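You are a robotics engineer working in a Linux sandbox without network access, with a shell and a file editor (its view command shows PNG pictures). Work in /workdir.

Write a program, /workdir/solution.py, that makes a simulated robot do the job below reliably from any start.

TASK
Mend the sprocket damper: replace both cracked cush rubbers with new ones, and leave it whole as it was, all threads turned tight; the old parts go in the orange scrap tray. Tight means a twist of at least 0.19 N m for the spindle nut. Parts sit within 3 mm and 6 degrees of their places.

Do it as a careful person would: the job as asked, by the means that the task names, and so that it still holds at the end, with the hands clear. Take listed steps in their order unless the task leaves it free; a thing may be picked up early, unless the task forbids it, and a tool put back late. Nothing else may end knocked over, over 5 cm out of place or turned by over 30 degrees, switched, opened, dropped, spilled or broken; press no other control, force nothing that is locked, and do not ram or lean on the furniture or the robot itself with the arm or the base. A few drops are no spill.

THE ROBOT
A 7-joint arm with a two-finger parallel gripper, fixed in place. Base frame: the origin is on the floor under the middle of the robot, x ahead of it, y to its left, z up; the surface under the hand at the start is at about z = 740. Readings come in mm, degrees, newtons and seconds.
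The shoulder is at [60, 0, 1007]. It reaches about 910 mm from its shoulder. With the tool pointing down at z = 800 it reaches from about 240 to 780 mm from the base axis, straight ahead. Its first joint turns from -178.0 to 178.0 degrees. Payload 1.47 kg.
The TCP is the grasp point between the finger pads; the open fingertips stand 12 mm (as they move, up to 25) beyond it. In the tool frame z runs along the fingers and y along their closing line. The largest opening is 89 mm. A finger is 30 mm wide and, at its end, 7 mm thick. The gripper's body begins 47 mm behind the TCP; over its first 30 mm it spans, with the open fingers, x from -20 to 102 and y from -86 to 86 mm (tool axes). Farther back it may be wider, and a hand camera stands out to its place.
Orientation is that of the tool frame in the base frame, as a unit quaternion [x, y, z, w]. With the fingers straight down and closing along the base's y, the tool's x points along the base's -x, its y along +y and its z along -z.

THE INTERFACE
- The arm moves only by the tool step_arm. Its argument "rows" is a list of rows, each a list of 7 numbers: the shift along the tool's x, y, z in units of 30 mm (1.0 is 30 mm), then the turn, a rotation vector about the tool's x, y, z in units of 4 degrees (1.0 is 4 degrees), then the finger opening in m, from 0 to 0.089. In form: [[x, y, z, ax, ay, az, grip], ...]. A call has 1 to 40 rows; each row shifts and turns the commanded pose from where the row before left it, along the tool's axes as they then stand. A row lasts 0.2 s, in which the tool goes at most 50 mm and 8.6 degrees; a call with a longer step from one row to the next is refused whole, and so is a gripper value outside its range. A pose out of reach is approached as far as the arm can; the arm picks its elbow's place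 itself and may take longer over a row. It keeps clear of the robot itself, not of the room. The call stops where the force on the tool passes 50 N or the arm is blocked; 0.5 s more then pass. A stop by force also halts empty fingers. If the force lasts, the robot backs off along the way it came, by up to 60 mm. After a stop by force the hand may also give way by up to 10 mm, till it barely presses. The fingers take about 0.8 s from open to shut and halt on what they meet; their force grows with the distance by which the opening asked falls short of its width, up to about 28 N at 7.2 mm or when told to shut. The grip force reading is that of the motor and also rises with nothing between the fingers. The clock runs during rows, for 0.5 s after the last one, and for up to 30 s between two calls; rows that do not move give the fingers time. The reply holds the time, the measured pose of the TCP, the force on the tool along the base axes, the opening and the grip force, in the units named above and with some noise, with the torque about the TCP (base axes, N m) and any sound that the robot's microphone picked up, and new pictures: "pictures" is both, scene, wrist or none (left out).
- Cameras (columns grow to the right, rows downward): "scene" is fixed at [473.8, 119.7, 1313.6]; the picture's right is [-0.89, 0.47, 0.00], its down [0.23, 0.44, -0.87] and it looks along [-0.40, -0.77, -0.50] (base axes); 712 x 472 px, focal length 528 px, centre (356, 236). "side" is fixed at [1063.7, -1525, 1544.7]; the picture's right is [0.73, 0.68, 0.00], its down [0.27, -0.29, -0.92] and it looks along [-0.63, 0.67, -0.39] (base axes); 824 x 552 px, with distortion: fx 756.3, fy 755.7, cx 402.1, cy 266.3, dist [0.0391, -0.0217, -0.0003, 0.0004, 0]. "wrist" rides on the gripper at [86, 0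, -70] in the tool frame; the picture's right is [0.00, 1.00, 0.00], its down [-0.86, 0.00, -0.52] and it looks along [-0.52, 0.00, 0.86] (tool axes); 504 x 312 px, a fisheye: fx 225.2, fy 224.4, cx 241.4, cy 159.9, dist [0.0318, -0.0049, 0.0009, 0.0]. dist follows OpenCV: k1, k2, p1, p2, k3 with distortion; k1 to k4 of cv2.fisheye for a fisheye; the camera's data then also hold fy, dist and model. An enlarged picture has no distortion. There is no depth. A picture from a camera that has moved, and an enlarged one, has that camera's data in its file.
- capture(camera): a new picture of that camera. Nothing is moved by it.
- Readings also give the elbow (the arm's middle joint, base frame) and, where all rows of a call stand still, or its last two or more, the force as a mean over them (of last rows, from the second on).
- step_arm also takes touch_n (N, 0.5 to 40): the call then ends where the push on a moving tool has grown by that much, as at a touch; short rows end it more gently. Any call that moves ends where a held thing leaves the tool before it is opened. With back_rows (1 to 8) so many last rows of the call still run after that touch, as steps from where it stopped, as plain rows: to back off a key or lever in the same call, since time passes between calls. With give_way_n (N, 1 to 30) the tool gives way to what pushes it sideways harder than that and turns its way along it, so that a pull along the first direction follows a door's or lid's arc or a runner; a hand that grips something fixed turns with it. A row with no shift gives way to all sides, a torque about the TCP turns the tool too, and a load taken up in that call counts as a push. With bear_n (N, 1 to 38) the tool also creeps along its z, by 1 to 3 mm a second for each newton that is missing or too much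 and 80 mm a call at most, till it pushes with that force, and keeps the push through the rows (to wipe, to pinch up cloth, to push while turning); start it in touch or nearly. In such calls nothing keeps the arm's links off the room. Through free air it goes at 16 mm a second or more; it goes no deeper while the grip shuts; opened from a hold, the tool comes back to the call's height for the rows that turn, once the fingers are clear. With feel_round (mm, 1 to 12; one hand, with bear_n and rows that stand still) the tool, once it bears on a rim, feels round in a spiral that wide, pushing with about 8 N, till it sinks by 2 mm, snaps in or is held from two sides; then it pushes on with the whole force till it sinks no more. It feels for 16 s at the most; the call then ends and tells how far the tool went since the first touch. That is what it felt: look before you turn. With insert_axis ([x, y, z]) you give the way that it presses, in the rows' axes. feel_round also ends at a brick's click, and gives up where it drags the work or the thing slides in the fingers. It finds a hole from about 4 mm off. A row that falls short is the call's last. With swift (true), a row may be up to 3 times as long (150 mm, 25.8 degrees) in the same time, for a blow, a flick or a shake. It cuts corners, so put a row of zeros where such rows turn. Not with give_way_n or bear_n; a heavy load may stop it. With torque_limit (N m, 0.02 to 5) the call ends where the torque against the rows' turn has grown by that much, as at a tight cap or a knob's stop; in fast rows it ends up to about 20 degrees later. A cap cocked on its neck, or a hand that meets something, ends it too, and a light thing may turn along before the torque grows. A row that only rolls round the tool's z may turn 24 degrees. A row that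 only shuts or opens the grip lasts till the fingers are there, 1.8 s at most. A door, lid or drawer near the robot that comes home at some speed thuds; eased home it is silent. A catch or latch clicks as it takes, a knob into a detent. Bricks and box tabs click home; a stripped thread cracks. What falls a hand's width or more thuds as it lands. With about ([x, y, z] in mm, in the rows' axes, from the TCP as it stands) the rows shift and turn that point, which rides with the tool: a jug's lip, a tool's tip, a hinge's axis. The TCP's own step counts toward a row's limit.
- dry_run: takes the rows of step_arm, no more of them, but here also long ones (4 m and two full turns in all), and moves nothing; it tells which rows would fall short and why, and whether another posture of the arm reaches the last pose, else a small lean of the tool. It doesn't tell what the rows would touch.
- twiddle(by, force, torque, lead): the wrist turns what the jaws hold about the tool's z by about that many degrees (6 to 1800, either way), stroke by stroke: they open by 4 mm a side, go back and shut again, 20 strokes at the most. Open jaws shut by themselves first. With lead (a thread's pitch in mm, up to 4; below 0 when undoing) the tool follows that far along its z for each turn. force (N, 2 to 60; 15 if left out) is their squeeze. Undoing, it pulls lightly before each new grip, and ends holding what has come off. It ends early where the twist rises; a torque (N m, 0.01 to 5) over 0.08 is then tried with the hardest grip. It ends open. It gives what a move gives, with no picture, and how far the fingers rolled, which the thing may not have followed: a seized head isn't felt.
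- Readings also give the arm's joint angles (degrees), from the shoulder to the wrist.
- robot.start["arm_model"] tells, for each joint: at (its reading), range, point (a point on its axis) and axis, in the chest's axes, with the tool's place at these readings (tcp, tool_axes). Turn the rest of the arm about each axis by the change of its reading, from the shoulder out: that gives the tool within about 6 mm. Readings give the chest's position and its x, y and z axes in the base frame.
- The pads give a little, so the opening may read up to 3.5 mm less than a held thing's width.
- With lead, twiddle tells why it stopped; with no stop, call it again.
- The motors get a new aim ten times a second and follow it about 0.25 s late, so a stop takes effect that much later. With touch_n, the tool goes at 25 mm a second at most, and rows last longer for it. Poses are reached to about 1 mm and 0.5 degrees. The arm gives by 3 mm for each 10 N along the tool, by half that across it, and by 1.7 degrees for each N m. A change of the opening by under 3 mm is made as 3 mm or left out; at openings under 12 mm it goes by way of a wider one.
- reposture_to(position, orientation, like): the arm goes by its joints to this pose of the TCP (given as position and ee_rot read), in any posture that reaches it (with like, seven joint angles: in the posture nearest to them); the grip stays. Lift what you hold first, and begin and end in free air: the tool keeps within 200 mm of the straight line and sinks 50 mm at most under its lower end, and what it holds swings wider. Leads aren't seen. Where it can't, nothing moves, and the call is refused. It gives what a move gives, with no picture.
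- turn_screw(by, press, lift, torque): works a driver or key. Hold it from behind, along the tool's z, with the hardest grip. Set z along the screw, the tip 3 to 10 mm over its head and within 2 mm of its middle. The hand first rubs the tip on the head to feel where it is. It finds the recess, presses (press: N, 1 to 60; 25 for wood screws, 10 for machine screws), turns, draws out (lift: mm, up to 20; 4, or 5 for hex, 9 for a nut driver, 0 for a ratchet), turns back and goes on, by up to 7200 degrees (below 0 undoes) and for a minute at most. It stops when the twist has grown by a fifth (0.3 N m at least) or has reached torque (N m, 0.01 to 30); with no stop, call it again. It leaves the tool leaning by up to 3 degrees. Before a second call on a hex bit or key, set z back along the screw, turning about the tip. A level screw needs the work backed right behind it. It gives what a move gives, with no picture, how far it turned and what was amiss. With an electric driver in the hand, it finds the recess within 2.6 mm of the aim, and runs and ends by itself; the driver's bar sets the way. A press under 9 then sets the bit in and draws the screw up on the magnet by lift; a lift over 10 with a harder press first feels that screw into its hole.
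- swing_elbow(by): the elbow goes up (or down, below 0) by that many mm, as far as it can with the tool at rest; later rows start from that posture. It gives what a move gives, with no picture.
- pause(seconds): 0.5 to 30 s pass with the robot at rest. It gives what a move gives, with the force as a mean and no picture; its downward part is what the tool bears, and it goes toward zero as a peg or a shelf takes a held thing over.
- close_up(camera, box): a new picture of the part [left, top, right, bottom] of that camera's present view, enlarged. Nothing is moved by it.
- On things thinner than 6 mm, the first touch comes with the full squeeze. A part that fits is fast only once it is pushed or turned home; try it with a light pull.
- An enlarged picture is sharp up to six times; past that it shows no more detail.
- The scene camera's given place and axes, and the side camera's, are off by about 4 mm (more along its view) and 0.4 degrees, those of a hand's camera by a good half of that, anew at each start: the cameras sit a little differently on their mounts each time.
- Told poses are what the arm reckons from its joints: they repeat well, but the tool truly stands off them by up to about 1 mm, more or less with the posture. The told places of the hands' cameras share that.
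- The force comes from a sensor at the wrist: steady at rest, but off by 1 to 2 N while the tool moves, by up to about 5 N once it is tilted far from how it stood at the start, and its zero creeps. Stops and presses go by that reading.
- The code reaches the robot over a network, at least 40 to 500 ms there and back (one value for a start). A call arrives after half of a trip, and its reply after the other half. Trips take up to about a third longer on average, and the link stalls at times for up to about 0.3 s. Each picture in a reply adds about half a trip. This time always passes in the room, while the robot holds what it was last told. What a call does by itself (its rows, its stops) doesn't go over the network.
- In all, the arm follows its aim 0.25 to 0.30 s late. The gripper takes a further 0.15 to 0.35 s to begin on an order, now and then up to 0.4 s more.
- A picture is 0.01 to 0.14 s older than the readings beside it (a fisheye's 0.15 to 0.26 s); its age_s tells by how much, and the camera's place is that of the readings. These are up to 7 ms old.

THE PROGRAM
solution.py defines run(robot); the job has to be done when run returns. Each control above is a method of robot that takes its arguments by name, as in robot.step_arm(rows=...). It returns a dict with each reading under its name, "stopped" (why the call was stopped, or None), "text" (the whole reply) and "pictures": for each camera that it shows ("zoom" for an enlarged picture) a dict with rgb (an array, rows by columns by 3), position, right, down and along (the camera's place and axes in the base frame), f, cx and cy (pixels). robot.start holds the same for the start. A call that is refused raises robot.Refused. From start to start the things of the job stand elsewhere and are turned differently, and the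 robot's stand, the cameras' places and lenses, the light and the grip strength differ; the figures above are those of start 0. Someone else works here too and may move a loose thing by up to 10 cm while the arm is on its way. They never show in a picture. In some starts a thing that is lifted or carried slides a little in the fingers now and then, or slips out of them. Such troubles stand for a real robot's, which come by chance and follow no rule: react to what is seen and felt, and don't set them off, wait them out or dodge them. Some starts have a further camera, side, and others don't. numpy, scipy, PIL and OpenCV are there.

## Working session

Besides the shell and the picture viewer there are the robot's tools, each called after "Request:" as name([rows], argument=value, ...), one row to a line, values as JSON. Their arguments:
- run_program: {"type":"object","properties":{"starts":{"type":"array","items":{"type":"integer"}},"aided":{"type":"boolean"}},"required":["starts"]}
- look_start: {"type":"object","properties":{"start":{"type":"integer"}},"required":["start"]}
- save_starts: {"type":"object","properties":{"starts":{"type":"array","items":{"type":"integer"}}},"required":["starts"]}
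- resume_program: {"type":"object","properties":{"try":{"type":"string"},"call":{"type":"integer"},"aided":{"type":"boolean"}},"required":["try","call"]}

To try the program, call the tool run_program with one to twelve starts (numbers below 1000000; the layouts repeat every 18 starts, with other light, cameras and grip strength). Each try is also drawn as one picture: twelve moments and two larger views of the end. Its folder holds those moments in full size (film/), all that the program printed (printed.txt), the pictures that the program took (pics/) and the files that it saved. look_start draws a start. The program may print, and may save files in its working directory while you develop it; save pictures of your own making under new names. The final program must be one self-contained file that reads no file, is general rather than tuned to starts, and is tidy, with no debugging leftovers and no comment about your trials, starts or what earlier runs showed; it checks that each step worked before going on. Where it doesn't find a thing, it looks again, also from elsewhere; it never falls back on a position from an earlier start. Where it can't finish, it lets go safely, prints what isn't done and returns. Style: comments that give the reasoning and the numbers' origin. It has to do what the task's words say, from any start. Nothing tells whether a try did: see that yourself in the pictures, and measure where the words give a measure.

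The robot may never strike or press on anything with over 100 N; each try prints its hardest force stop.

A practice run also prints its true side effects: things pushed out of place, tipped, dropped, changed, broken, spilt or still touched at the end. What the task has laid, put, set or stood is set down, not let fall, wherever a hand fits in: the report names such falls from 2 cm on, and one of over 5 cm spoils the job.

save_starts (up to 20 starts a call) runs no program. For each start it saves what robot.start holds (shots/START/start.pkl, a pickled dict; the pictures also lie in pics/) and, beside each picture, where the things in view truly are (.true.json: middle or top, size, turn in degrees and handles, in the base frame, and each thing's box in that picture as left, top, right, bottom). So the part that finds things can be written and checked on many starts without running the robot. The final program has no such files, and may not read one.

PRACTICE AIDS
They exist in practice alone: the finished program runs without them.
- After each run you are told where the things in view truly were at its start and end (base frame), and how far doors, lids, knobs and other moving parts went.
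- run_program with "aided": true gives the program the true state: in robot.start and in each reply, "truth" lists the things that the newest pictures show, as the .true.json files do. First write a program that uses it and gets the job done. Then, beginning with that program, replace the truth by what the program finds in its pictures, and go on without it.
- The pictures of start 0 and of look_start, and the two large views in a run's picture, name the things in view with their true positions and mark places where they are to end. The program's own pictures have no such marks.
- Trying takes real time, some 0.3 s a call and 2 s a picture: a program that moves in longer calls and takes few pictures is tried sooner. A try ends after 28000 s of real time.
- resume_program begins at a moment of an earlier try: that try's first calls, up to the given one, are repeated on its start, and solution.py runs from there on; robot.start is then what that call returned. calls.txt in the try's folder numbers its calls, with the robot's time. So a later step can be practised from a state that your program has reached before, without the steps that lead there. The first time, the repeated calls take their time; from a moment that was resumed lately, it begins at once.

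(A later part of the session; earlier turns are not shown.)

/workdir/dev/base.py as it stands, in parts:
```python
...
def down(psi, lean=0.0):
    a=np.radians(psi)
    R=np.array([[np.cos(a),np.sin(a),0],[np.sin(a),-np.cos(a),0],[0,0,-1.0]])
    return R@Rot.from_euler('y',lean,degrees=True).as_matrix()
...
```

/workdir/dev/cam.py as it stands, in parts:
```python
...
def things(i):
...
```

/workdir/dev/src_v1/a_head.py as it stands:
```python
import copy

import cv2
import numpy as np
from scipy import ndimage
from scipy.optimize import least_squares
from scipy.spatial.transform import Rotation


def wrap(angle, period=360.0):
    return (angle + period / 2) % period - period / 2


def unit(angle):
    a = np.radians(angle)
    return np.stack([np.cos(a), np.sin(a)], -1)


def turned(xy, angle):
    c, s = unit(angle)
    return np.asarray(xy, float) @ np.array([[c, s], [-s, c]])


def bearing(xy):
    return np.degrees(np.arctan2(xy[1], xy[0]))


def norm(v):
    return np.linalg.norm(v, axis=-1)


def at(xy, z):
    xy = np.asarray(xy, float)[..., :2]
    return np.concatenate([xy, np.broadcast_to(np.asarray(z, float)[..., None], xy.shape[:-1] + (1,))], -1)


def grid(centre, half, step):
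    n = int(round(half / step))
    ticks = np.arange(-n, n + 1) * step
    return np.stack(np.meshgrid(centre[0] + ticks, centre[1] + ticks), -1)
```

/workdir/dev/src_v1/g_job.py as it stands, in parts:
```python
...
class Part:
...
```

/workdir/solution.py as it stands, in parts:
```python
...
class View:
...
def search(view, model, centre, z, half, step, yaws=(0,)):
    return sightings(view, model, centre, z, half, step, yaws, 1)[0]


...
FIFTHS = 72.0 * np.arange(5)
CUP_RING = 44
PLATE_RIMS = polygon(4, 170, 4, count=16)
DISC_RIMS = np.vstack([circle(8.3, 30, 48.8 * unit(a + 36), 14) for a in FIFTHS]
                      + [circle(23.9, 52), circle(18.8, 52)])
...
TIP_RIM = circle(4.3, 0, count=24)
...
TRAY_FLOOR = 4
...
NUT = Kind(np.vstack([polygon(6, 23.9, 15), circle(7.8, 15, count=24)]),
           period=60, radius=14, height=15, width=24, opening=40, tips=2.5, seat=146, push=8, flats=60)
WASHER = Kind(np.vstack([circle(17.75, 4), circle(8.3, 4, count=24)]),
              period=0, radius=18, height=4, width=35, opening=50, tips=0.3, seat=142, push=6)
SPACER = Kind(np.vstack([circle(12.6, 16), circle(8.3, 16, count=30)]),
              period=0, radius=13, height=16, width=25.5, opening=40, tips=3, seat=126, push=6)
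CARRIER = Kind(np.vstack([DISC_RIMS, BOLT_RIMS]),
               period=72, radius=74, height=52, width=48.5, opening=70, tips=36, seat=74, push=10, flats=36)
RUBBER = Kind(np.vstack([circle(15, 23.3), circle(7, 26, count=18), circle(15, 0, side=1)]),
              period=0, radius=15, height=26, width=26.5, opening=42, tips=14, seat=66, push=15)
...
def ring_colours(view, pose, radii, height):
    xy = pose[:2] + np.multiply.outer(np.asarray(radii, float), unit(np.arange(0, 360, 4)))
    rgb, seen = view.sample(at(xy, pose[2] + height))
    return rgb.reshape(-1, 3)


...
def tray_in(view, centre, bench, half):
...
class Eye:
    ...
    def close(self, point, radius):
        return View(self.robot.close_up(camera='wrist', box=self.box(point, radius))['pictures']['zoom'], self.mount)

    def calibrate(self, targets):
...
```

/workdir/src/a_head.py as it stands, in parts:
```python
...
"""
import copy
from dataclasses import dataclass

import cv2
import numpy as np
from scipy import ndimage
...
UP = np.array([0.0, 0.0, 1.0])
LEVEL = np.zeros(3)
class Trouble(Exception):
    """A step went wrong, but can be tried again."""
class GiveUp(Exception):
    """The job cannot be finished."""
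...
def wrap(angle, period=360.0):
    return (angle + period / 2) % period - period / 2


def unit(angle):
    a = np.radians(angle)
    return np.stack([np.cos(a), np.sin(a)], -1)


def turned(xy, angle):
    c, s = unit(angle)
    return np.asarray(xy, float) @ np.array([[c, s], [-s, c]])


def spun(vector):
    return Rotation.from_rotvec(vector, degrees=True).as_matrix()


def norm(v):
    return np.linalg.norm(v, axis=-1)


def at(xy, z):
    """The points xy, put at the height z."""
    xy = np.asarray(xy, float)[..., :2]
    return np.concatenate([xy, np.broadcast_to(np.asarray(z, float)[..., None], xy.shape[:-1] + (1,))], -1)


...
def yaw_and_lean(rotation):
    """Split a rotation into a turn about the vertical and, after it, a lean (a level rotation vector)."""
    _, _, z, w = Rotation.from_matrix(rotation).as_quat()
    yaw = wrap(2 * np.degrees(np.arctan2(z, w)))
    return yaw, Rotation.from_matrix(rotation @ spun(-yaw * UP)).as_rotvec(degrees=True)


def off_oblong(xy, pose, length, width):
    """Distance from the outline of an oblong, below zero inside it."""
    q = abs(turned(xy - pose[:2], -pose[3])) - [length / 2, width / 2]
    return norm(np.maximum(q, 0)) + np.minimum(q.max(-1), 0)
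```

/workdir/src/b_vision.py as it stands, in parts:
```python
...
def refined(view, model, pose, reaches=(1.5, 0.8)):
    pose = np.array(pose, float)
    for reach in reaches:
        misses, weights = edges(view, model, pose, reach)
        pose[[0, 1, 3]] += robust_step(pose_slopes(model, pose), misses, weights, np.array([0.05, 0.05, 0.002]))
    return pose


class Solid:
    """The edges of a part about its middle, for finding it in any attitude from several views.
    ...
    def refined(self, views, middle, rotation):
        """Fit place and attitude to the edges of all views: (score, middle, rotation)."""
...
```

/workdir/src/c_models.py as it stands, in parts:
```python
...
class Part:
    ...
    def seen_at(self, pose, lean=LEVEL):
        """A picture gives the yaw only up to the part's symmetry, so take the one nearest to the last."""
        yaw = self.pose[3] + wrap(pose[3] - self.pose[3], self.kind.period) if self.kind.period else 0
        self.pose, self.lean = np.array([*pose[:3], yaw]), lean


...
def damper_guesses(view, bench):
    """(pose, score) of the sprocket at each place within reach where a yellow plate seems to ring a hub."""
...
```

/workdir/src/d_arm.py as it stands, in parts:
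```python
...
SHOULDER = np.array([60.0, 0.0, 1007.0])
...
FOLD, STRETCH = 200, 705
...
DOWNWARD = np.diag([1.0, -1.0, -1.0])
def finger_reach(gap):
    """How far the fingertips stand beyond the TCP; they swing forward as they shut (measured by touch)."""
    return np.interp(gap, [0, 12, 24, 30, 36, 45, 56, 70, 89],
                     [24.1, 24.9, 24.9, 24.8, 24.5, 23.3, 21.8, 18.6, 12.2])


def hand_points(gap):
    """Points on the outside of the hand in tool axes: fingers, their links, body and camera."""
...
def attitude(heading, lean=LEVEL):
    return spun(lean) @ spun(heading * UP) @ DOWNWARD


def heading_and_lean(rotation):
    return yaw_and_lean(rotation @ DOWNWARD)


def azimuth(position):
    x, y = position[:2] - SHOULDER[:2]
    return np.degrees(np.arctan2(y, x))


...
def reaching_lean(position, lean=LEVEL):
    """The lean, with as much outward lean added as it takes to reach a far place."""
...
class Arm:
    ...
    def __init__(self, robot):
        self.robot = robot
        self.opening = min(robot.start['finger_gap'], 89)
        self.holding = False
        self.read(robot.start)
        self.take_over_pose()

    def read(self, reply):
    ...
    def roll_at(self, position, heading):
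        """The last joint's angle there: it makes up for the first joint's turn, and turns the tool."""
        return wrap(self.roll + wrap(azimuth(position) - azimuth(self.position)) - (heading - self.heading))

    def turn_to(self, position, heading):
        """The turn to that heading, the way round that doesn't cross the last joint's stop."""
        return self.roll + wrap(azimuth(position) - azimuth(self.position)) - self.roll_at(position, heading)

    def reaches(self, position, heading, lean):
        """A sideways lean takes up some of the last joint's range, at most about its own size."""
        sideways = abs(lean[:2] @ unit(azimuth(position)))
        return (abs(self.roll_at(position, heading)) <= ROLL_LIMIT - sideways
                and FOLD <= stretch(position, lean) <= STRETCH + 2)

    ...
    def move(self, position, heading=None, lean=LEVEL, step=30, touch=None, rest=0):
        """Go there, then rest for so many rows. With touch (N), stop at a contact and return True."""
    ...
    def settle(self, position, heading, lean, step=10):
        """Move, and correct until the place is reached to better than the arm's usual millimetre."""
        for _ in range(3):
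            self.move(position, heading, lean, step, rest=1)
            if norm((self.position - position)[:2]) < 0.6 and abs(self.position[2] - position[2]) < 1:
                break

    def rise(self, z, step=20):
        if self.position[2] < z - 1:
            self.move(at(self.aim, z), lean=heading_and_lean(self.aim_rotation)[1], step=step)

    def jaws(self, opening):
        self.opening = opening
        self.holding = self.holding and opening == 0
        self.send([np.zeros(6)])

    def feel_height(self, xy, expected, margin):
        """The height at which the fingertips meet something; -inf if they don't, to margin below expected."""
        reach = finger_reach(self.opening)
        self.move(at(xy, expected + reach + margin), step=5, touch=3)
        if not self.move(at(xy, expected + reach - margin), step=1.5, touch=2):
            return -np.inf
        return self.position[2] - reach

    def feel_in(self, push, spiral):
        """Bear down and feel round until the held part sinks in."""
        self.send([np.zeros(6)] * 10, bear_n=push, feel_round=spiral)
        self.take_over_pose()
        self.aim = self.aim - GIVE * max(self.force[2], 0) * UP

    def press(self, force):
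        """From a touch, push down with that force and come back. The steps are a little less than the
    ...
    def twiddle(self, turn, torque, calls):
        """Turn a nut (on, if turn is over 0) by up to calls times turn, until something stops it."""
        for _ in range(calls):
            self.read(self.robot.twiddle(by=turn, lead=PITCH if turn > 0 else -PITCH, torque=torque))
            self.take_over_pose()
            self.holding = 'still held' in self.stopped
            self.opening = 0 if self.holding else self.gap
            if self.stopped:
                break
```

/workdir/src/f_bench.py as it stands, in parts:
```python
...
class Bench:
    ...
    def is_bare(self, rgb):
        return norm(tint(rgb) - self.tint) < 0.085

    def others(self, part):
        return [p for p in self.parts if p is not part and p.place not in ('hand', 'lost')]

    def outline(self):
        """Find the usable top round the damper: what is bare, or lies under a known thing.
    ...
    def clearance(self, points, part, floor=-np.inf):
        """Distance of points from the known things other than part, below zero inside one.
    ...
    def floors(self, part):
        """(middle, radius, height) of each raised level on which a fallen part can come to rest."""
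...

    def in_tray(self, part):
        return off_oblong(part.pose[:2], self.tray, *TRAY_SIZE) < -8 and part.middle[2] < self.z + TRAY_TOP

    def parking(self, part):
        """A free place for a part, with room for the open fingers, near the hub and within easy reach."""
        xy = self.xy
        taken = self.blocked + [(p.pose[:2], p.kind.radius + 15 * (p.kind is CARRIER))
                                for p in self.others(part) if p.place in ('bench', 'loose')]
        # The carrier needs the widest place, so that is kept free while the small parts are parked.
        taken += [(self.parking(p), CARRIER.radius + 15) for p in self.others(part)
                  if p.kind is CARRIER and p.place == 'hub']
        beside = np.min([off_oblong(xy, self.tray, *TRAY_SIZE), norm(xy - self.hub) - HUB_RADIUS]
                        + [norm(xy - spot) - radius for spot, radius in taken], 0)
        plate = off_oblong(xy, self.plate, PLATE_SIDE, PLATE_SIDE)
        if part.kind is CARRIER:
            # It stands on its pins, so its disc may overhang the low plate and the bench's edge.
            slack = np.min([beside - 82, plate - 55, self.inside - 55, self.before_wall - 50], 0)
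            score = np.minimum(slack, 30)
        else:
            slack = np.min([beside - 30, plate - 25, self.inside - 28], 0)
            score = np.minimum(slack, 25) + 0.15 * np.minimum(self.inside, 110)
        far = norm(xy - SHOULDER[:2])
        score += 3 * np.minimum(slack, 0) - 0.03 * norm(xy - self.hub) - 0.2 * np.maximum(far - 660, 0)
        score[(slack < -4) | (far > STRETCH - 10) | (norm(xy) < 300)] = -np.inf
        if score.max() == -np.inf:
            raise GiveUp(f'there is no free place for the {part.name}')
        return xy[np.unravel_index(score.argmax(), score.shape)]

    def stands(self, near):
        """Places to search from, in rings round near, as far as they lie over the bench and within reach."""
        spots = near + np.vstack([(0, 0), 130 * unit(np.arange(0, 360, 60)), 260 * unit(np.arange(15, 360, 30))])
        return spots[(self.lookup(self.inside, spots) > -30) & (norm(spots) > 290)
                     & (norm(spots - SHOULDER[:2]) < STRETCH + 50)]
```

```bash
cd /workdir; git init -q 2>/dev/null; rm -rf .git; rm src/g_job.py
cat > src/g_hand.py <<'EOF'


# ------------------------------------------------------------------------------------------------
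# The hand, moved by the foot of the part that it holds or is about to take

TRAVEL = SPINDLE_TOP + 21  # the foot's height over the bench on the way from place to place
MOST_LEAN = 32             # the camera still clears the bench by 20 mm at this lean


class Hand(Arm):
    """offset is the foot in tool axes, tilt the lean (seen from the heading) at which the part stands
    upright, and twist the part's yaw over the heading."""

    def __init__(self, robot):
        super().__init__(robot)
        self.bench_z = 740.0  # the task's figure, until the true height has been felt
        self.twist = 0.0
        self.plan_grip(NUT)

    def plan_grip(self, kind):
        self.offset, self.tilt = (finger_reach(kind.width) + kind.tips) * UP, LEVEL

    @property
    def foot(self):
        return self.position + self.rotation @ self.offset

    def tool_pose(self, point, heading):
        """The (position, heading, lean) of the tool that puts the foot on point."""
        lean = attitude(heading) @ self.tilt
        for _ in range(2):
            lean = reaching_lean(point - attitude(heading, lean) @ self.offset, lean)
        return point - attitude(heading, lean) @ self.offset, heading, lean

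    def foot_to(self, point, heading=None, **options):
        if heading is None:
            heading = heading_and_lean(self.aim_rotation)[0]
        return self.move(*self.tool_pose(point, heading), **options)

    def lift(self, by, step):
        self.rise(self.position[2] + by, step)

    def clear(self, step=20):
        self.lift(self.bench_z + TRAVEL - self.foot[2], step)

    def travel(self, point, heading):
        if norm((point - self.foot)[:2]) > 12 or abs(self.turn_to(point, heading)) > 12:
            self.clear()
            self.foot_to(at(point, max(point[2], self.bench_z + TRAVEL)), heading, step=25)
        self.foot_to(point, heading, step=20, rest=1)

    def close_on(self, part):
        """Grip, and note how the part lies in the fingers. The gap may be wider by a nut's corners."""
        kind = part.kind
        self.jaws(0)
        gap = self.gap
        if not -3.5 < gap - kind.width < 4.5:
            self.jaws(kind.opening)
            raise Trouble(f'the fingers shut to {gap} mm')
        self.holding, part.place = True, 'hand'
        rotation = self.aim_rotation.T @ part.rotation
        swing = np.cross(rotation[:, 2] * np.sign(rotation[2, 2]), UP)
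        angle = np.degrees(np.arcsin(min(norm(swing), 1)))
        self.tilt = swing / max(norm(swing), 1e-9) * min(angle, MOST_LEAN)
        depth = kind.solid.depth(DOWNWARD @ spun(self.tilt) @ rotation)
        self.offset = self.rotation.T @ (part.middle - self.position) + depth * spun(-self.tilt) @ UP
        self.twist = part.pose[3] - self.heading

    def reckon(self, part):
        part.pose, part.lean = np.array([*self.foot, self.heading + self.twist]), LEVEL

    def let_go(self, part, place):
        self.reckon(part)
        part.place = place
        self.jaws(part.kind.opening)
        self.lift(part.kind.height - part.kind.tips + 8, step=6)
        self.plan_grip(part.kind)
EOF
cat > src/h_scout.py <<'EOF'


# ------------------------------------------------------------------------------------------------
# Looking for things. The score limits lie between what true matches reach (0.6 and more for an upright
# model, 0.5 for a solid) and what clutter does.

class Scout:
    def __init__(self, robot, hand):
        self.robot, self.hand, self.eye = robot, hand, Eye(robot, hand)
        self.bench = None

    def find_damper(self):
        """The sprocket's pose. Guesses come from the first pictures, then from looks all round."""
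        hand, z = self.hand, self.hand.bench_z
        guesses = [g for picture in self.robot.start['pictures'].values() for g in damper_guesses(View(picture), z)]
        # From here the hand passes over anything on the bench, and the whole sprocket is in view.
        high = z + 320
        hand.rise(high)
        for way in (None, 0, -45, 45, -90, 90):
            if way is not None:
                hand.move(at(SHOULDER[:2] + 480 * unit(way), high + 60), way, rest=1)
                guesses = damper_guesses(self.eye.wide(), z)
            for pose, score in sorted(guesses, key=lambda guess: -guess[1])[:2]:
                if score < 0.28:
                    break
                hand.move(at(pose, high), azimuth(pose) - np.copysign(135, hand.roll), rest=1)
                view = self.eye.close(pose[:3], 120)
                pose, score = search(view, CARRIER.rims, pose[:2], pose[2], 60, 1, CARRIER.yaws)
                if score > 0.45:
                    return refined(view, DISC_RIMS, pose)
        raise Trouble('the damper was not found')

    def survey(self):
        """Measure the damper and map the bench. Returns the stack from the top down, and the new rubbers."""
        hand, eye = self.hand, self.eye
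        carrier = self.find_damper()
        xy = carrier[:2]
        # Pictures give heights poorly, so all of them are counted from a touch on the spindle's tip.
        hand.opening = 0
        hand.move(at(xy, hand.bench_z + SPINDLE_TOP + 55), step=20)
        tip = hand.feel_height(xy, hand.bench_z + SPINDLE_TOP, 10)
        hand.lift(40, step=20)
        if abs(tip - SPINDLE_TOP - hand.bench_z) > 15:
            raise Trouble('the spindle is not where it was seen')
        z = hand.bench_z = tip - SPINDLE_TOP
        hand.opening = 89
        wide, whole, top = [], [], []
        for roll in np.copysign(1, hand.roll) * np.array([135, 45, -45, -135]):
            hand.move(at(xy, z + 270), azimuth(xy) - roll, rest=2)
            wide.append(eye.wide().picture)
            whole.append(eye.close(at(xy, z + 30), 115).picture)
            top.append(eye.close(at(xy, z + 160), 35).picture)

        def rough(pictures, model, height, yaws):
            found = [search(View(picture), model, xy, z + height, 10, 0.7, yaws) for picture in pictures]
            return max(found, key=lambda sighting: sighting[1])[0]

        plate, carrier, nut, tip = eye.calibrate([
            (PLATE_RIMS, rough(whole, PLATE_RIMS, 0, np.arange(0, 90, 1.5)), whole),
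            (DISC_RIMS, [*xy, z + CARRIER.seat, carrier[3]], whole),
            (NUT.rims, rough(top, NUT.rims, NUT.seat, NUT.yaws), top),
            (TIP_RIM, [*xy, tip, 0], top)])
        hub = (2 * nut[:2] + tip[:2] + carrier[:2]) / 4
        stack = [Part(name, kind, [*hub, z + kind.seat, yaw], 'hub') for name, kind, yaw in (
            ('nut', NUT, nut[3]), ('washer', WASHER, 0), ('spacer', SPACER, 0), ('carrier', CARRIER, carrier[3]))]
        views = [View(picture, eye.mount) for picture in wide]
        self.bench = bench = Bench(views, plate, hub)
        tray, score = max((tray_in(view, hub, z, 420) for view in views), key=lambda sighting: sighting[1])
        if score > 0.3:
            bench.tray = tray
        else:
            self.find_tray()
        spares = self.spares_in(views)
        bench.parts = stack + spares
        bench.outline()
        return stack, spares

    def spares_in(self, views):
        """The two new rubbers: dark things of the right shape on bare bench. One that doesn't show counts
        as lost, and is searched for when its turn comes."""
        bench, found = self.bench, []
        for view in views:
            for pose, score in sightings(view, RUBBER.rims, bench.hub, bench.z, 400, 1.5, count=12):
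                around, top = ring_colours(view, pose, [23, 29], 0), ring_colours(view, pose, [9, 11, 13], 26)
                bare = bench.is_bare(around)
                if (score > 0.45 and bare.mean() > 0.25 and bench.is_bare(top).mean() < 0.6
                        and np.median(top) < 0.75 * np.median(around[bare])):
                    found.append((score, pose))
        spares = []
        for _, pose in sorted(found, key=lambda sighting: -sighting[0]):
            if all(norm(pose - spare.pose) > 25 for spare in spares):
                spares.append(Part('new rubber', RUBBER, pose, 'bench'))
        near = spares[0].pose if spares else [*bench.hub, bench.z, 0]
        return (spares + [Part('new rubber', RUBBER, near, 'lost') for _ in range(2)])[:2]

    def find_tray(self):
        """Look at the tray from above. If it has been moved, what lies in it has gone along."""
        bench = self.bench
        for stand in bench.stands(bench.hub if bench.tray is None else bench.tray[:2]):
            for _ in range(3):
                self.hand.travel(at(stand, bench.z + TRAVEL), azimuth(stand))
                tray, score = tray_in(self.eye.wide(), stand, bench.z, 250)
                if score < 0.5:
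                    break
                for part in bench.parts:
                    if part.place == 'tray':
                        turn = wrap(tray[3] - bench.tray[3], 180)
                        part.pose[:2] = tray[:2] + turned(part.pose[:2] - bench.tray[:2], turn)
                bench.tray = tray
                if norm(tray[:2] - stand) < 15:
                    return
                stand = tray[:2]
        raise GiveUp('the scrap tray was not found')

    def look_round(self, point, radius):
        """Pictures of a place from three sides; the hand stands back a little, so as not to hide it."""
        hand, views = self.hand, []
        hand.opening = 89
        hand.plan_grip(NUT)
        for roll in np.copysign(1, hand.roll) * np.array([120, 0, -120]):
            heading = azimuth(point) - roll
            hand.travel(at(point[:2] + radius / 3 * unit(heading), self.bench.z + TRAVEL + radius / 4), heading)
            views.append(self.eye.close(point, radius))
        return views

    def cracked_rubbers(self, carrier):
        """The two cracked rubbers among the five. They have gone grey, and are at least twice as pale."""
        bench = self.bench
        cups = [np.array([*(bench.hub + CUP_RING * unit(carrier.seat[3] + a)), bench.z + RUBBER.seat, 0])
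                for a in FIFTHS]
        views = []
        for radius in (75, 90, 105):
            views += self.look_round(at(bench.hub, bench.z + 85), radius)
            pale = np.median([[np.median(ring_colours(view, cup, [8.5, 10, 11.5], RUBBER.height).mean(1))
                               for cup in cups] for view in views], 0)
            order = np.argsort(-pale)
            if pale[order[1]] > 1.25 * pale[order[2]]:
                rubbers = [Part('cracked rubber' if worn else 'sound rubber', RUBBER, cup, 'hub', worn)
                           for cup, worn in zip(cups, pale >= pale[order[1]])]
                bench.parts += rubbers
                return [rubber for rubber in rubbers if rubber.worn]
        raise GiveUp('the cracked rubbers cannot be told from the sound ones')

    def sight(self, part):
        """Measure a part that should stand upright within 20 mm of its pose."""
        kind = part.kind
        view = self.eye.close(part.middle, kind.radius + 30)
        step = 1.0 if kind is CARRIER else 0.5
        for pose, score in sightings(view, kind.rims, part.pose[:2], part.pose[2], 20, step, kind.yaws):
            if score > 0.55 and all(norm((pose - other.pose)[:3]) > 15 for other in self.bench.others(part)):
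                return part.seen_at(refined(view, DISC_RIMS if kind is CARRIER else kind.rims, pose))
        raise Trouble('it does not stand where it was')

    def hunt(self, part):
        """Search for a part from ever farther places, and confirm a find from close by."""
        bench, kind = self.bench, part.kind
        if kind is RUBBER:
            # The scrapped rubbers must be where they are thought to be, or one could be taken for this.
            self.find_tray()
        for stand in bench.stands(part.pose[:2]):
            views = self.look_round(at(stand, bench.z + 50), 120)
            for score, middle, rotation in self.guesses(part, views, stand)[:2]:
                if score < 0.35:
                    break
                score, middle, rotation = kind.solid.refined(self.look_round(middle, kind.radius + 25),
                                                             middle, rotation)
                if score > 0.45:
                    return bench.place(part, middle, rotation)
        raise GiveUp(f'the {part.name} was not found')

    def guesses(self, part, views, stand):
        """(score, middle, rotation), the best first. Each level is searched in tiles that are small
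        enough for the perspective to be the same all over them."""
        bench, kind, found = self.bench, part.kind, []
        for centre, radius, floor in [(stand, 110, bench.z)] + bench.floors(part):
            half = radius / np.ceil(radius / 38)
            ticks = np.arange(half - radius, radius, 2 * half)
            for xy in [centre + (x, y) for x in ticks for y in ticks]:
                if norm(xy - stand) < 150:
                    found += kind.solid.sightings(views, kind.attitudes, xy, floor, half)

        def best(guesses):
            return sorted((guess for guess in guesses if bench.fits(part, *guess[1:])), key=lambda guess: -guess[0])

        return best(kind.solid.refined(views, *guess[1:]) for guess in best(found)[:8])
EOF
cat > src/i_job.py <<'EOF'


# ------------------------------------------------------------------------------------------------
# The job

LOOK = 75      # the foot's height over a part from which the camera sees it between the open fingers
TORQUE = 0.35  # N m: well over the 0.19 asked for, and within what the fingers can pass on


class Job:
    def __init__(self, robot):
        self.hand = Hand(robot)
        self.scout = Scout(robot, self.hand)
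        self.troubles = (Trouble, robot.Refused)
        self.bench = None
        self.plan = []
        # Only a part that was gripped upright, and has met nothing since, is fit to go on.
        self.square = False
        self.setbacks = 0
        self.chance = np.random.default_rng(0)

    def best_of(self, options):
        """The (merit, ...) with the most merit; after setbacks it varies, so as not to fail alike again."""
        if not options:
            raise Trouble('the hand cannot get there')
        return max(options, key=lambda option: option[0] + self.setbacks * self.chance.normal())[1:]

    def best_heading(self, part, point, headings=range(0, 360, 5)):
        """(heading, room) for having the foot at point with room for the open hand, both fingers at
        one height, little turning, and the last joint away from its stop."""
        hand, options = self.hand, []
        outside = hand_points(part.kind.opening)
        for heading in headings:
            position, _, lean = hand.tool_pose(point, heading)
            if hand.reaches(position, heading, lean):
                on_axis = norm(point[:2] - self.bench.hub) < 15
                room = 20 if on_axis else self.bench.room(position + outside @ attitude(heading, lean).T, part)
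                merit = (min(room, 20) - 3 * abs(lean[:2] @ unit(heading))
                         - norm(lean - attitude(heading) @ hand.tilt) - 0.01 * abs(hand.turn_to(position, heading))
                         - 0.1 * max(abs(hand.roll_at(position, heading)) - 145, 0))
                options.append((merit, heading, room))
        return self.best_of(options)

    # Taking hold

    def grip_headings(self, part):
        return part.pose[3] + 90 + np.arange(0, 360, part.kind.flats or 5)

    def grip(self, part, heading):
        """Come down round an upright part and shut the fingers."""
        hand, kind, point = self.hand, part.kind, part.pose[:3]
        hand.settle(*hand.tool_pose(point + (max(kind.height - kind.tips, 10) + 6) * UP, heading), step=15)
        if kind is WASHER and part.place != 'hub':
            # It is so thin that the fingertips have to rest on the bench.
            arrived = hand.foot_to(point - 6 * UP, step=2, touch=2) and hand.foot[2] < point[2] + 0.5
        else:
            # On the spindle the washer overhangs the spacer, so the fingers can reach past its underside.
            arrived = not hand.foot_to(point - (kind is WASHER) * UP, step=4, touch=4, rest=1)
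        if not arrived:
            raise Trouble('the fingers did not come down beside it')
        hand.close_on(part)
        self.square = norm(hand.tilt) < 3

    def take_off(self, part):
        hand = self.hand
        hand.plan_grip(part.kind)
        heading, _ = self.best_heading(part, part.pose[:3], self.grip_headings(part))
        hand.opening = part.kind.opening
        hand.travel(part.pose[:3] + 45 * UP, heading)
        self.grip(part, heading)
        if part.kind is NUT:
            # The thread is six turns long.
            hand.twiddle(-720, torque=0.6, calls=6)
            if not hand.holding:
                raise Trouble('it did not come off its thread')
        hand.lift(30, step=3)

    def pick_up(self, part):
        hand, kind = self.hand, part.kind
        hand.plan_grip(kind)
        headings = self.grip_headings(part)
        if kind is CARRIER:
            # Grip it so that the last joint can also turn it back to the yaw that it had on the hub.
            headings = [h for h in headings if abs(hand.roll_at(part.seat, h + part.seat[3] - part.pose[3])) < 150]
        heading, room = self.best_heading(part, part.pose[:3], headings)
        if room < 2:
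            part.place = 'astray'
            return
        hand.opening = kind.opening
        hand.travel(part.pose[:3] + LOOK * UP, heading)
        planned = part.pose.copy()
        self.scout.sight(part)
        # If it has been moved, the grip has to be planned anew.
        if norm((part.pose - planned)[:2]) < 8:
            self.grip(part, heading + part.pose[3] - planned[3])
            hand.lift(20, step=6)

    def salvage(self, part):
        """Take up a part that lies on its side, leans, or is hemmed in. The fingers close across its axis,
        and are pitched toward that axis, so that pitching them back sets the part upright again."""
        hand, kind, options = self.hand, part.kind, []
        floor = part.middle[2] - kind.solid.depth(part.rotation)
        outside = hand_points(kind.opening)
        # How far the fingertips are to go past the part's middle; the carrier's disc is in their way.
        deepest, pitches = (kind.height / 2 - kind.tips, [0]) if kind is CARRIER else (8, range(-90, 91, 15))
        for turn, pitch, shift in product(np.arange(0, 360, {NUT: 30, CARRIER: 36}.get(kind, 15)), pitches, (-8, 0, 8)):
            rotation = part.rotation @ attitude(turn + 90) @ spun([0, pitch, 0])
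            heading, lean = heading_and_lean(rotation)
            level = part.middle + rotation @ [shift, 0, -finger_reach(kind.width)]
            if norm(lean) > MOST_LEAN + 3 or abs(rotation[2, 1]) > 0.35 or not hand.reaches(level, heading, lean):
                continue
            points = level + outside @ rotation.T
            depth = min(deepest, (points[:, 2].min() - floor) / -rotation[2, 2])
            overlap = kind.height / 2 * np.cos(np.radians(pitch))
            if depth + overlap > 2:
                room = self.bench.room(points + depth * rotation[:, 2], part, floor + 2)
                merit = (2 * min(room, 6) + min(depth + overlap, 6) - 0.12 * max(abs(pitch) - MOST_LEAN, 0)
                         - 0.05 * norm(lean) - 8 * abs(rotation[2, 1]) - 0.15 * abs(shift)
                         - 3 * (kind is NUT and turn % 60 != 0))
                options.append((merit, level, rotation, overlap))
        level, rotation, overlap = self.best_of(options)
        along, (heading, lean) = rotation[:, 2], heading_and_lean(rotation)
        ready = level + (deepest - 35) * along
        hand.opening = kind.opening
        hand.move(at(ready, max(hand.position[2], ready[2])), heading, lean, step=25)
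        if hand.move(ready, heading, lean, step=5, touch=4):
            raise Trouble('something is in the way')
        hand.settle(ready, heading, lean)
        hand.move(level + deepest * along, heading, lean, step=2, touch=2)
        if (hand.position - level) @ along + overlap < 1.5:
            raise Trouble('the fingers did not come down beside it')
        hand.close_on(part)
        self.square = False
        hand.lift(20, step=4)

    # Putting down

    def set_down(self, part, xy, floor, place):
        """Lower the part until it is felt to rest, let go, and see that it stands."""
        hand = self.hand
        hand.travel(at(xy, floor + 40), self.best_heading(part, at(xy, floor))[0])
        touch = 4 if part.kind is CARRIER else 2
        rests = (hand.foot_to(at(xy, floor + 4), step=5, touch=touch + 1)
                 or hand.foot_to(at(xy, floor - 10), step=1.5, touch=touch))
        if not rests or hand.foot[2] > floor + 9:
            self.bench.blocked.append((xy, 30))
            raise Trouble('it did not come to rest on a flat place')
        hand.let_go(part, place)
        part.pose[2] = floor
        hand.foot_to(part.pose[:3] + LOOK * UP, step=20, rest=1)
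        self.scout.sight(part)

    def park(self, part):
        self.set_down(part, self.bench.parking(part), self.bench.z, 'bench')

    def scrap(self, part):
        self.scout.find_tray()
        self.set_down(part, self.bench.scrap_place(part), self.bench.z + TRAY_FLOOR, 'tray')

    # Fitting

    def slip_on(self, part):
        """Bring the part over the spindle or the cup, and feel it into place."""
        hand, kind, seat = self.hand, part.kind, part.seat
        mouth = at(seat, self.bench.z + kind.mouth)
        if kind is CARRIER:
            # Any fifth of a turn fits the pins into the rubbers; its former yaw is preferred.
            headings = [h for h in seat[3] - hand.twist + FIFTHS if hand.reaches(mouth, h, LEVEL)]
            heading, _ = self.best_heading(part, seat[:3], headings[:1])
        else:
            heading, _ = self.best_heading(part, seat[:3])
        hand.travel(mouth + 15 * UP, heading)
        self.square = False
        for spiral in (3, 5):
            hand.foot_to(mouth + 3 * UP, step=3, touch=3)
            hand.settle(*hand.tool_pose(mouth + 3 * UP, heading))
            hand.feel_in(kind.push, spiral)
            if hand.foot[2] < self.bench.z + kind.entered:
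                return
            hand.foot_to(at(hand.foot, mouth[2] + 15), step=5)
        raise Trouble('it did not go on')

    def press_home(self, part):
        """Feel the part's top against the height that it had, and press on it where that is called for."""
        hand, kind = self.hand, part.kind
        top = part.seat[2] + kind.height
        # The fingers straddle the spindle, and are shut to bear on the middle of a rubber.
        hand.jaws({RUBBER: 0, CARRIER: 30}.get(kind, 21))

        def proud(force=0):
            if force:
                hand.press(force)
            return hand.feel_height(part.seat[:2], top, 4) - top

        # A push fit takes up to 35 N, and a rubber that has not snapped in stands over 3 mm proud.
        slack, last_push = (2.4, 45) if kind is RUBBER else (1.5, 20)
        height = proud()
        if kind is RUBBER and height > -slack:
            height = proud(37)
        if height > slack:
            height = proud(last_push)
        if abs(height) > slack:
            raise Trouble('it is not home')

    def fit(self, part):
        self.slip_on(part)
        if part.kind is NUT:
            self.hand.twiddle(720, TORQUE, calls=4)
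        tight = part.kind is not NUT or 'rose to the torque' in self.hand.stopped
        self.hand.let_go(part, 'hub')
        if not tight:
            raise Trouble('it did not get tight')
        self.press_home(part)
        part.seen_at(part.seat)
        part.place = 'home'

    # The order of things

    def advance(self, part, goal):
        """One step toward the goal, from wherever the part is."""
        self.hand.clear(step=10)
        if part.place == 'lost':
            self.scout.hunt(part)
        elif part.place == 'astray':
            self.salvage(part)
        elif part.place == 'hub':
            self.take_off(part)
        elif part.place != 'hand':
            self.pick_up(part)
        elif goal == 'tray':
            self.scrap(part)
        elif goal == 'home' and self.square:
            self.fit(part)
        else:
            self.park(part)

    def bring(self, part, goal):
        """After any trouble, a part that isn't in the fingers is looked for before it is touched again."""
        self.setbacks = 0
        for _ in range(60):
            if part.place == goal:
                return
            try:
                self.advance(part, goal)
            except self.troubles as trouble:
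                print(f'{part.name}: {trouble}')
                self.setbacks += 1
                if not self.hand.holding:
                    if part.place == 'hand':
                        self.hand.reckon(part)
                    part.place = 'lost'
            if self.setbacks > 12:
                break
        raise GiveUp(f'the {part.name} could not be brought to its place')

    def attempt(self, look):
        """Looking changes nothing, so it can simply be done again."""
        for _ in range(2):
            try:
                return look()
            except self.troubles as trouble:
                print(trouble)
        return look()

    def check_scrap(self, cracked):
        hand = self.hand
        hand.opening = 89
        self.scout.find_tray()
        for part in cracked:
            try:
                hand.travel(at(part.pose, self.bench.z + TRAVEL), hand.heading)
                self.scout.sight(part)
            except Trouble:
                part.place = 'lost'
                self.bring(part, 'tray')

    def mend(self):
        stack, spares = self.attempt(self.scout.survey)
        self.bench = self.scout.bench
        self.plan = [(part, 'home') for part in spares + stack[::-1]]
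        for part in stack:
            self.bring(part, 'bench')
        cracked = self.attempt(lambda: self.scout.cracked_rubbers(stack[-1]))
        for old, new in zip(cracked, spares):
            new.seat = old.seat
        self.plan[:0] = [(part, 'tray') for part in cracked]
        for part, goal in self.plan:
            self.bring(part, goal)
        self.attempt(lambda: self.check_scrap(cracked))

    def stand_down(self):
        """Put down whatever is still in the fingers, and take the hand clear of the work."""
        hand = self.hand
        for part, _ in self.plan:
            if part.place == 'hand' and hand.holding:
                with suppress(GiveUp, *self.troubles):
                    self.park(part)
        with suppress(*self.troubles):
            if hand.holding:
                hand.foot_to(at(hand.foot, hand.bench_z - 5), step=4, touch=3)
                hand.jaws(89)
            hand.rise(hand.bench_z + 280)


def run(robot):
    job = Job(robot)
    try:
        job.mend()
        print('Done: both rubbers are replaced, the nut is tight, and the old rubbers are in the tray.')
    except (GiveUp, Trouble, robot.Refused) as reason:
        left = [f'the {part.name} is not {"in the tray" if goal == "tray" else "fitted"}'
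                for part, goal in job.plan if part.place != goal]
        print(f'Not done: {reason}.', '; '.join(left) if job.plan else 'Nothing has been taken apart.')
    job.stand_down()
EOF
python - <<'EOF'
import re
p='/workdir/src/a_head.py'; s=open(p).read()
s=s.replace("import copy\nfrom dataclasses import dataclass\n","import copy\nfrom contextlib import suppress\nfrom dataclasses import dataclass\nfrom itertools import product\n")
open(p,'w').write(s)
p='/workdir/src/f_bench.py'; s=open(p).read()
old=s[s.index("    def in_tray"):s.index("    def parking")]
new='''    def fits(self, part, middle, rotation):
        """Whether a part could lie there; what is seen inside a known thing is an edge of that thing."""
        points = middle + 0.8 * part.kind.solid.points @ rotation.T
        return np.percentile(self.clearance(points, part), 25) > -2.5

    def place(self, part, middle, rotation):
        """Enter a part that has been found. The small ones look the same upside down."""
        yaw, lean = yaw_and_lean(rotation if rotation[2, 2] > 0 else rotation @ DOWNWARD)
        part.seen_at([*(middle - part.kind.height / 2 * UP), yaw], lean)
        if part.worn and off_oblong(middle[:2], self.tray, *TRAY_SIZE) < -8 and middle[2] < self.z + TRAY_TOP:
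            part.place = 'tray'
        elif part.seat is not None and norm((part.pose - part.seat)[:2]) < 4 and norm(lean) < 8:
            # The seat is known better than the pictures tell it; only the nut may be part way up.
            part.place, part.lean, part.pose[:2] = 'hub', LEVEL, part.seat[:2]
            if part.pose[2] < part.seat[2] + 2:
                part.pose[2] = part.seat[2]
        elif abs(part.pose[2] - self.z) < 3 and norm(lean) < 6:
            part.place, part.lean, part.pose[2] = 'loose', LEVEL, self.z
        else:
            part.place = 'astray'

    def scrap_place(self, part):
        """A place in the tray with room for the fingers, from its walls and from what lies there."""
        spots = self.tray[:2] + turned(list(product((-32, -26, 26, 32), range(-20, 21, 10))), self.tray[3])
        taken = [p.pose[:2] for p in self.others(part) if p.place == 'tray'] + [xy for xy, _ in self.blocked]
        return max(spots, key=lambda spot: min([norm(spot - xy) for xy in taken] + [52])
                   - 0.3 * norm(spot - self.tray[:2]) - 0.3 * max(norm(spot - SHOULDER[:2]) - STRETCH, 0))

'''
s=s.replace(old,new); open(p,'w').write(s)
p='/workdir/src/d_arm.py'; s=open(p).read()
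s=s.replace('''        for _ in range(calls):
            self.read(self.robot.twiddle''','''        self.holding = False
        for _ in range(calls):
            self.read(self.robot.twiddle''')
open(p,'w').write(s)
EOF
cat > dev/spy.py <<'EOF'

# ---------------- dev logging ----------------
import pickle, traceback, functools, time
np.set_printoptions(precision=1, suppress=True, linewidth=200)
_LOG = open('log.txt', 'w'); _DATA = []
def L(*a): _print(*a, file=_LOG, flush=True)
_print = print
def print(*a, **k):
    L('!!', *a); _print(*a, **k)
class Spy:
    def __init__(s, robot): s.r = robot; s.start = robot.start; s.truth = robot.start.get('truth', []); s.t = 0; s.n = 0; s.Refused = robot.Refused
    def __getattr__(s, name):
        def call(**kw):
            r = getattr(s.r, name)(**kw); s.n += 1
            if 'truth' in r: s.truth = r['truth']
            if 't' in r:
                s.t = r['t']; s.last = r
                opts = {k: v for k, v in kw.items() if k != 'rows'}
                extra = ' | '.join(x for x in r['text'].split('\n') if not x.startswith('stopped') and x.split(':')[0] not in ('t','position','ee_rot','ft_force','wrist_torque','finger_gap','gripper_force','joint angles','elbow','chest position','chest axes','stopped','mean force',"joints allow a turn about the tool's z of"))
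                L('      #%d t%.0f' % (s.n, s.t), name[:4], len(kw.get('rows', [])), opts or '', r['position'], 'F', r['ft_force'], 'gap', r['finger_gap'], r['gripper_force'], 'q7', r['joint angles'][6], 'ez %d' % r['elbow'][2], (r['stopped'] or '').replace('stopped in ', '').replace('the force on the tool changed by as much as was asked; the commanded pose', 'TOUCH')[:60], extra.replace('stopped','')[:160])
            return r
        return call
_S = None
_NAMES = {'nut': 'spindle nut', 'washer': 'spindle washer', 'spacer': 'wheel spacer', 'carrier': 'sprocket carrier', 'new rubber': 'black cush', 'cracked rubber': 'cracked cush'}
def _true(name, near):
    T = [t for t in _S.truth if _NAMES.get(name, name) in t['name'] and 'centre' in t]
    return min(T, key=lambda t: norm(np.array(t['centre']) - near)) if T else None
def _wrap(cls, name, after=None, quiet=False):
    f = getattr(cls, name)
    @functools.wraps(f)
    def g(self, *a, **k):
        if not quiet: L('>', name, *[x.name for x in a if isinstance(x, Part)], '#%d t%.0f' % (_S.n, _S.t))
        r = f(self, *a, **k)
        if after: after(self, r, *a)
        return r
    setattr(cls, name, g)
def _survey(s, r):
    b = s.bench; t = _true('carrier', at(b.hub, 840))
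    L('  SURVEY z %.1f' % b.z, 'mount', s.eye.mount.round(2), 'hub', b.hub, t and b.hub - t['centre'][:2], 'tray', b.tray, 'spares', [(p.pose[:2], p.place) for p in r[1]])
_sightings = sightings; _LAST = []
def sightings(*a, **k):
    r = _sightings(*a, **k); _LAST[:] = r; return r
_sight = Scout.sight
def _sight2(s, part):
    try: _sight(s, part); ok = True
    except Trouble: ok = False; raise
    finally:
        t = _true(part.name, part.middle)
        L('  SIGHT', part.name, 'scores %.2f %.2f' % (_LAST[0][1], _LAST[1][1]) if len(_LAST) > 1 else _LAST, part.pose if ok else 'none', t and ('true', t['centre'], t['tilt'], 'err', part.pose[:2] - t['centre'][:2]))
Scout.sight = _sight2
def _tilt(r): return np.degrees(np.arccos(min(1, abs(r[2, 2]))))
def _guesses(s, r, part, views, stand):
    t = _true(part.name, at(stand, 760))
    L('  GUESS', part.name, 'stand', stand, ' | '.join('%.2f %s t%.0f' % (sc, m, _tilt(rot)) for sc, m, rot in r[:4]), t and ('true', t['centre'], t['tilt']))
    _DATA.append(dict(tag='far', name=part.name, pics=[v.picture for v in views], mount=s.eye.mount, truth=t, stand=stand, bench=dict(plate=s.bench.plate, hub=s.bench.hub, tray=s.bench.tray, parts=[(p.name, p.pose.copy(), p.place, p.seat, p is part) for p in s.bench.parts])))
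_refined = Solid.refined; _R = []
def _ref(self, views, m, r):
    out = _refined(self, views, m, r); _R[:] = [out, views, m, r]; return out
Solid.refined = _ref
def _placed(b, r, part, middle, rotation):
    t = _true(part.name, middle)
    L('  FOUND', part.name, 'score %.2f' % _R[0][0], part.place, middle, 'tilt %.0f' % _tilt(rotation), t and ('true', t['centre'], t['tilt'], 'err', middle - t['centre']))
    _DATA.append(dict(tag='near', name=part.name, pics=[v.picture for v in _R[1]], truth=t, guess=_R[2:], out=_R[0]))
for _n in 'take_off pick_up salvage park scrap fit press_home check_scrap stand_down'.split(): _wrap(Job, _n)
for _n in 'hunt find_tray'.split(): _wrap(Scout, _n)
_wrap(Scout, 'survey', _survey); _wrap(Scout, 'guesses', _guesses, True); _wrap(Bench, 'place', _placed, True)
_wrap(Job, 'best_heading', lambda j, r, *a: L('  HEAD %.0f room %.0f' % r, a[1]), True)
_wrap(Hand, 'close_on', lambda h, r, *a: L('  GRIP gap', h.gap, 'offset', h.offset, 'tilt', h.tilt), True)
_wrap(Arm, 'feel_height', lambda h, r, xy, e, m: L('  FELT %.1f' % (r - e)), True)
_wrap(Scout, 'cracked_rubbers', lambda s, r, *a: L('  RUBBERS', [(p.pose[:2], (_true('cracked rubber', p.pose[:3]) or {}).get('centre')) for p in r]))
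_run = run
def run(robot):
    global _S
    _S = Spy(robot)
    try: _run(_S)
    except Exception: L(traceback.format_exc()); _print(traceback.format_exc()[-600:])
    finally:
        for d in _DATA: d['pics'] = [{**p, 'rgb': cv2.imencode('.jpg', p['rgb'], [cv2.IMWRITE_JPEG_QUALITY, 97])[1]} for p in d['pics']]
        pickle.dump(_DATA, open('data.pkl', 'wb'))
EOF
sh dev/build.sh; python -m pyflakes solution.py 2>/dev/null | head; awk 'length>120' src/*.py | wc -l
```

```text
1561 solution.py
0
```

Request:
run_program(starts=[6], aided=true)

```text
start 6: the program ran to its end; ended at 1010 s after 354 calls; force stops 0; side effects: none; picture: runs/024_start6/film.png
truly, at the start (base frame, mm): black cush rubber middle [431.0, 4.0, 753.0], turned 173.0 degrees; black cush rubber middle [549.0, 256.0, 819.0], turned -90.0 degrees; black cush rubber middle [437.0, 262.0, 753.0], turned 141.0 degrees; black cush rubber middle [599.0, 188.0, 819.0], turned -90.0 degrees; sprocket carrier middle [585.0, 230.0, 840.0], turned -90.0 degrees; wheel spacer middle [585.0, 230.0, 874.0], turned -90.0 degrees; spindle washer middle [585.0, 230.0, 884.0], turned -90.0 degrees; spindle nut middle [585.0, 230.0, 893.0], turned -90.0 degrees; cracked cush rubber middle [549.0, 204.0, 819.0], turned -90.0 degrees; w scrap top [586.0, 35.0, 744.0], turned -79.0 degrees; sprocket damper leaflet middle [793.0, 236.0, 873.0], turned -89.0 degrees; orange scrap tray middle [586.0, 35.0, 755.0], turned -79.0 degrees
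truly, at the end (base frame, mm): black cush rubber middle [550.0, 204.0, 819.0], turned 164.0 degrees; black cush rubber middle [549.0, 256.0, 819.0], turned -90.0 degrees; black cush rubber middle [599.0, 272.0, 819.0], turned 145.0 degrees; black cush rubber middle [599.0, 188.0, 819.0], turned -90.0 degrees; sprocket carrier middle [585.0, 230.0, 840.0], turned -91.0 degrees; wheel spacer middle [585.0, 230.0, 874.0], turned -56.0 degrees; spindle washer middle [585.0, 230.0, 884.0], turned 41.0 degrees; spindle nut middle [585.0, 230.0, 893.0], turned -82.0 degrees; cracked cush rubber middle [596.0, 11.0, 757.0], turned 89.0 degrees; cracked cush rubber middle [573.0, 58.0, 757.0], turned 121.0 degrees; w scrap top [586.0, 35.0, 744.0], turned -79.0 degrees; orange scrap tray middle [586.0, 35.0, 755.0], turned -79.0 degrees; sprocket damper leaflet middle [793.0, 236.0, 873.0], turned -89.0 degrees
nut: it slipped out of the fingers
carrier: it slipped out of the fingers
Done: both rubbers are replaced, the nut is tight, and the old rubbers are in the tray.
```

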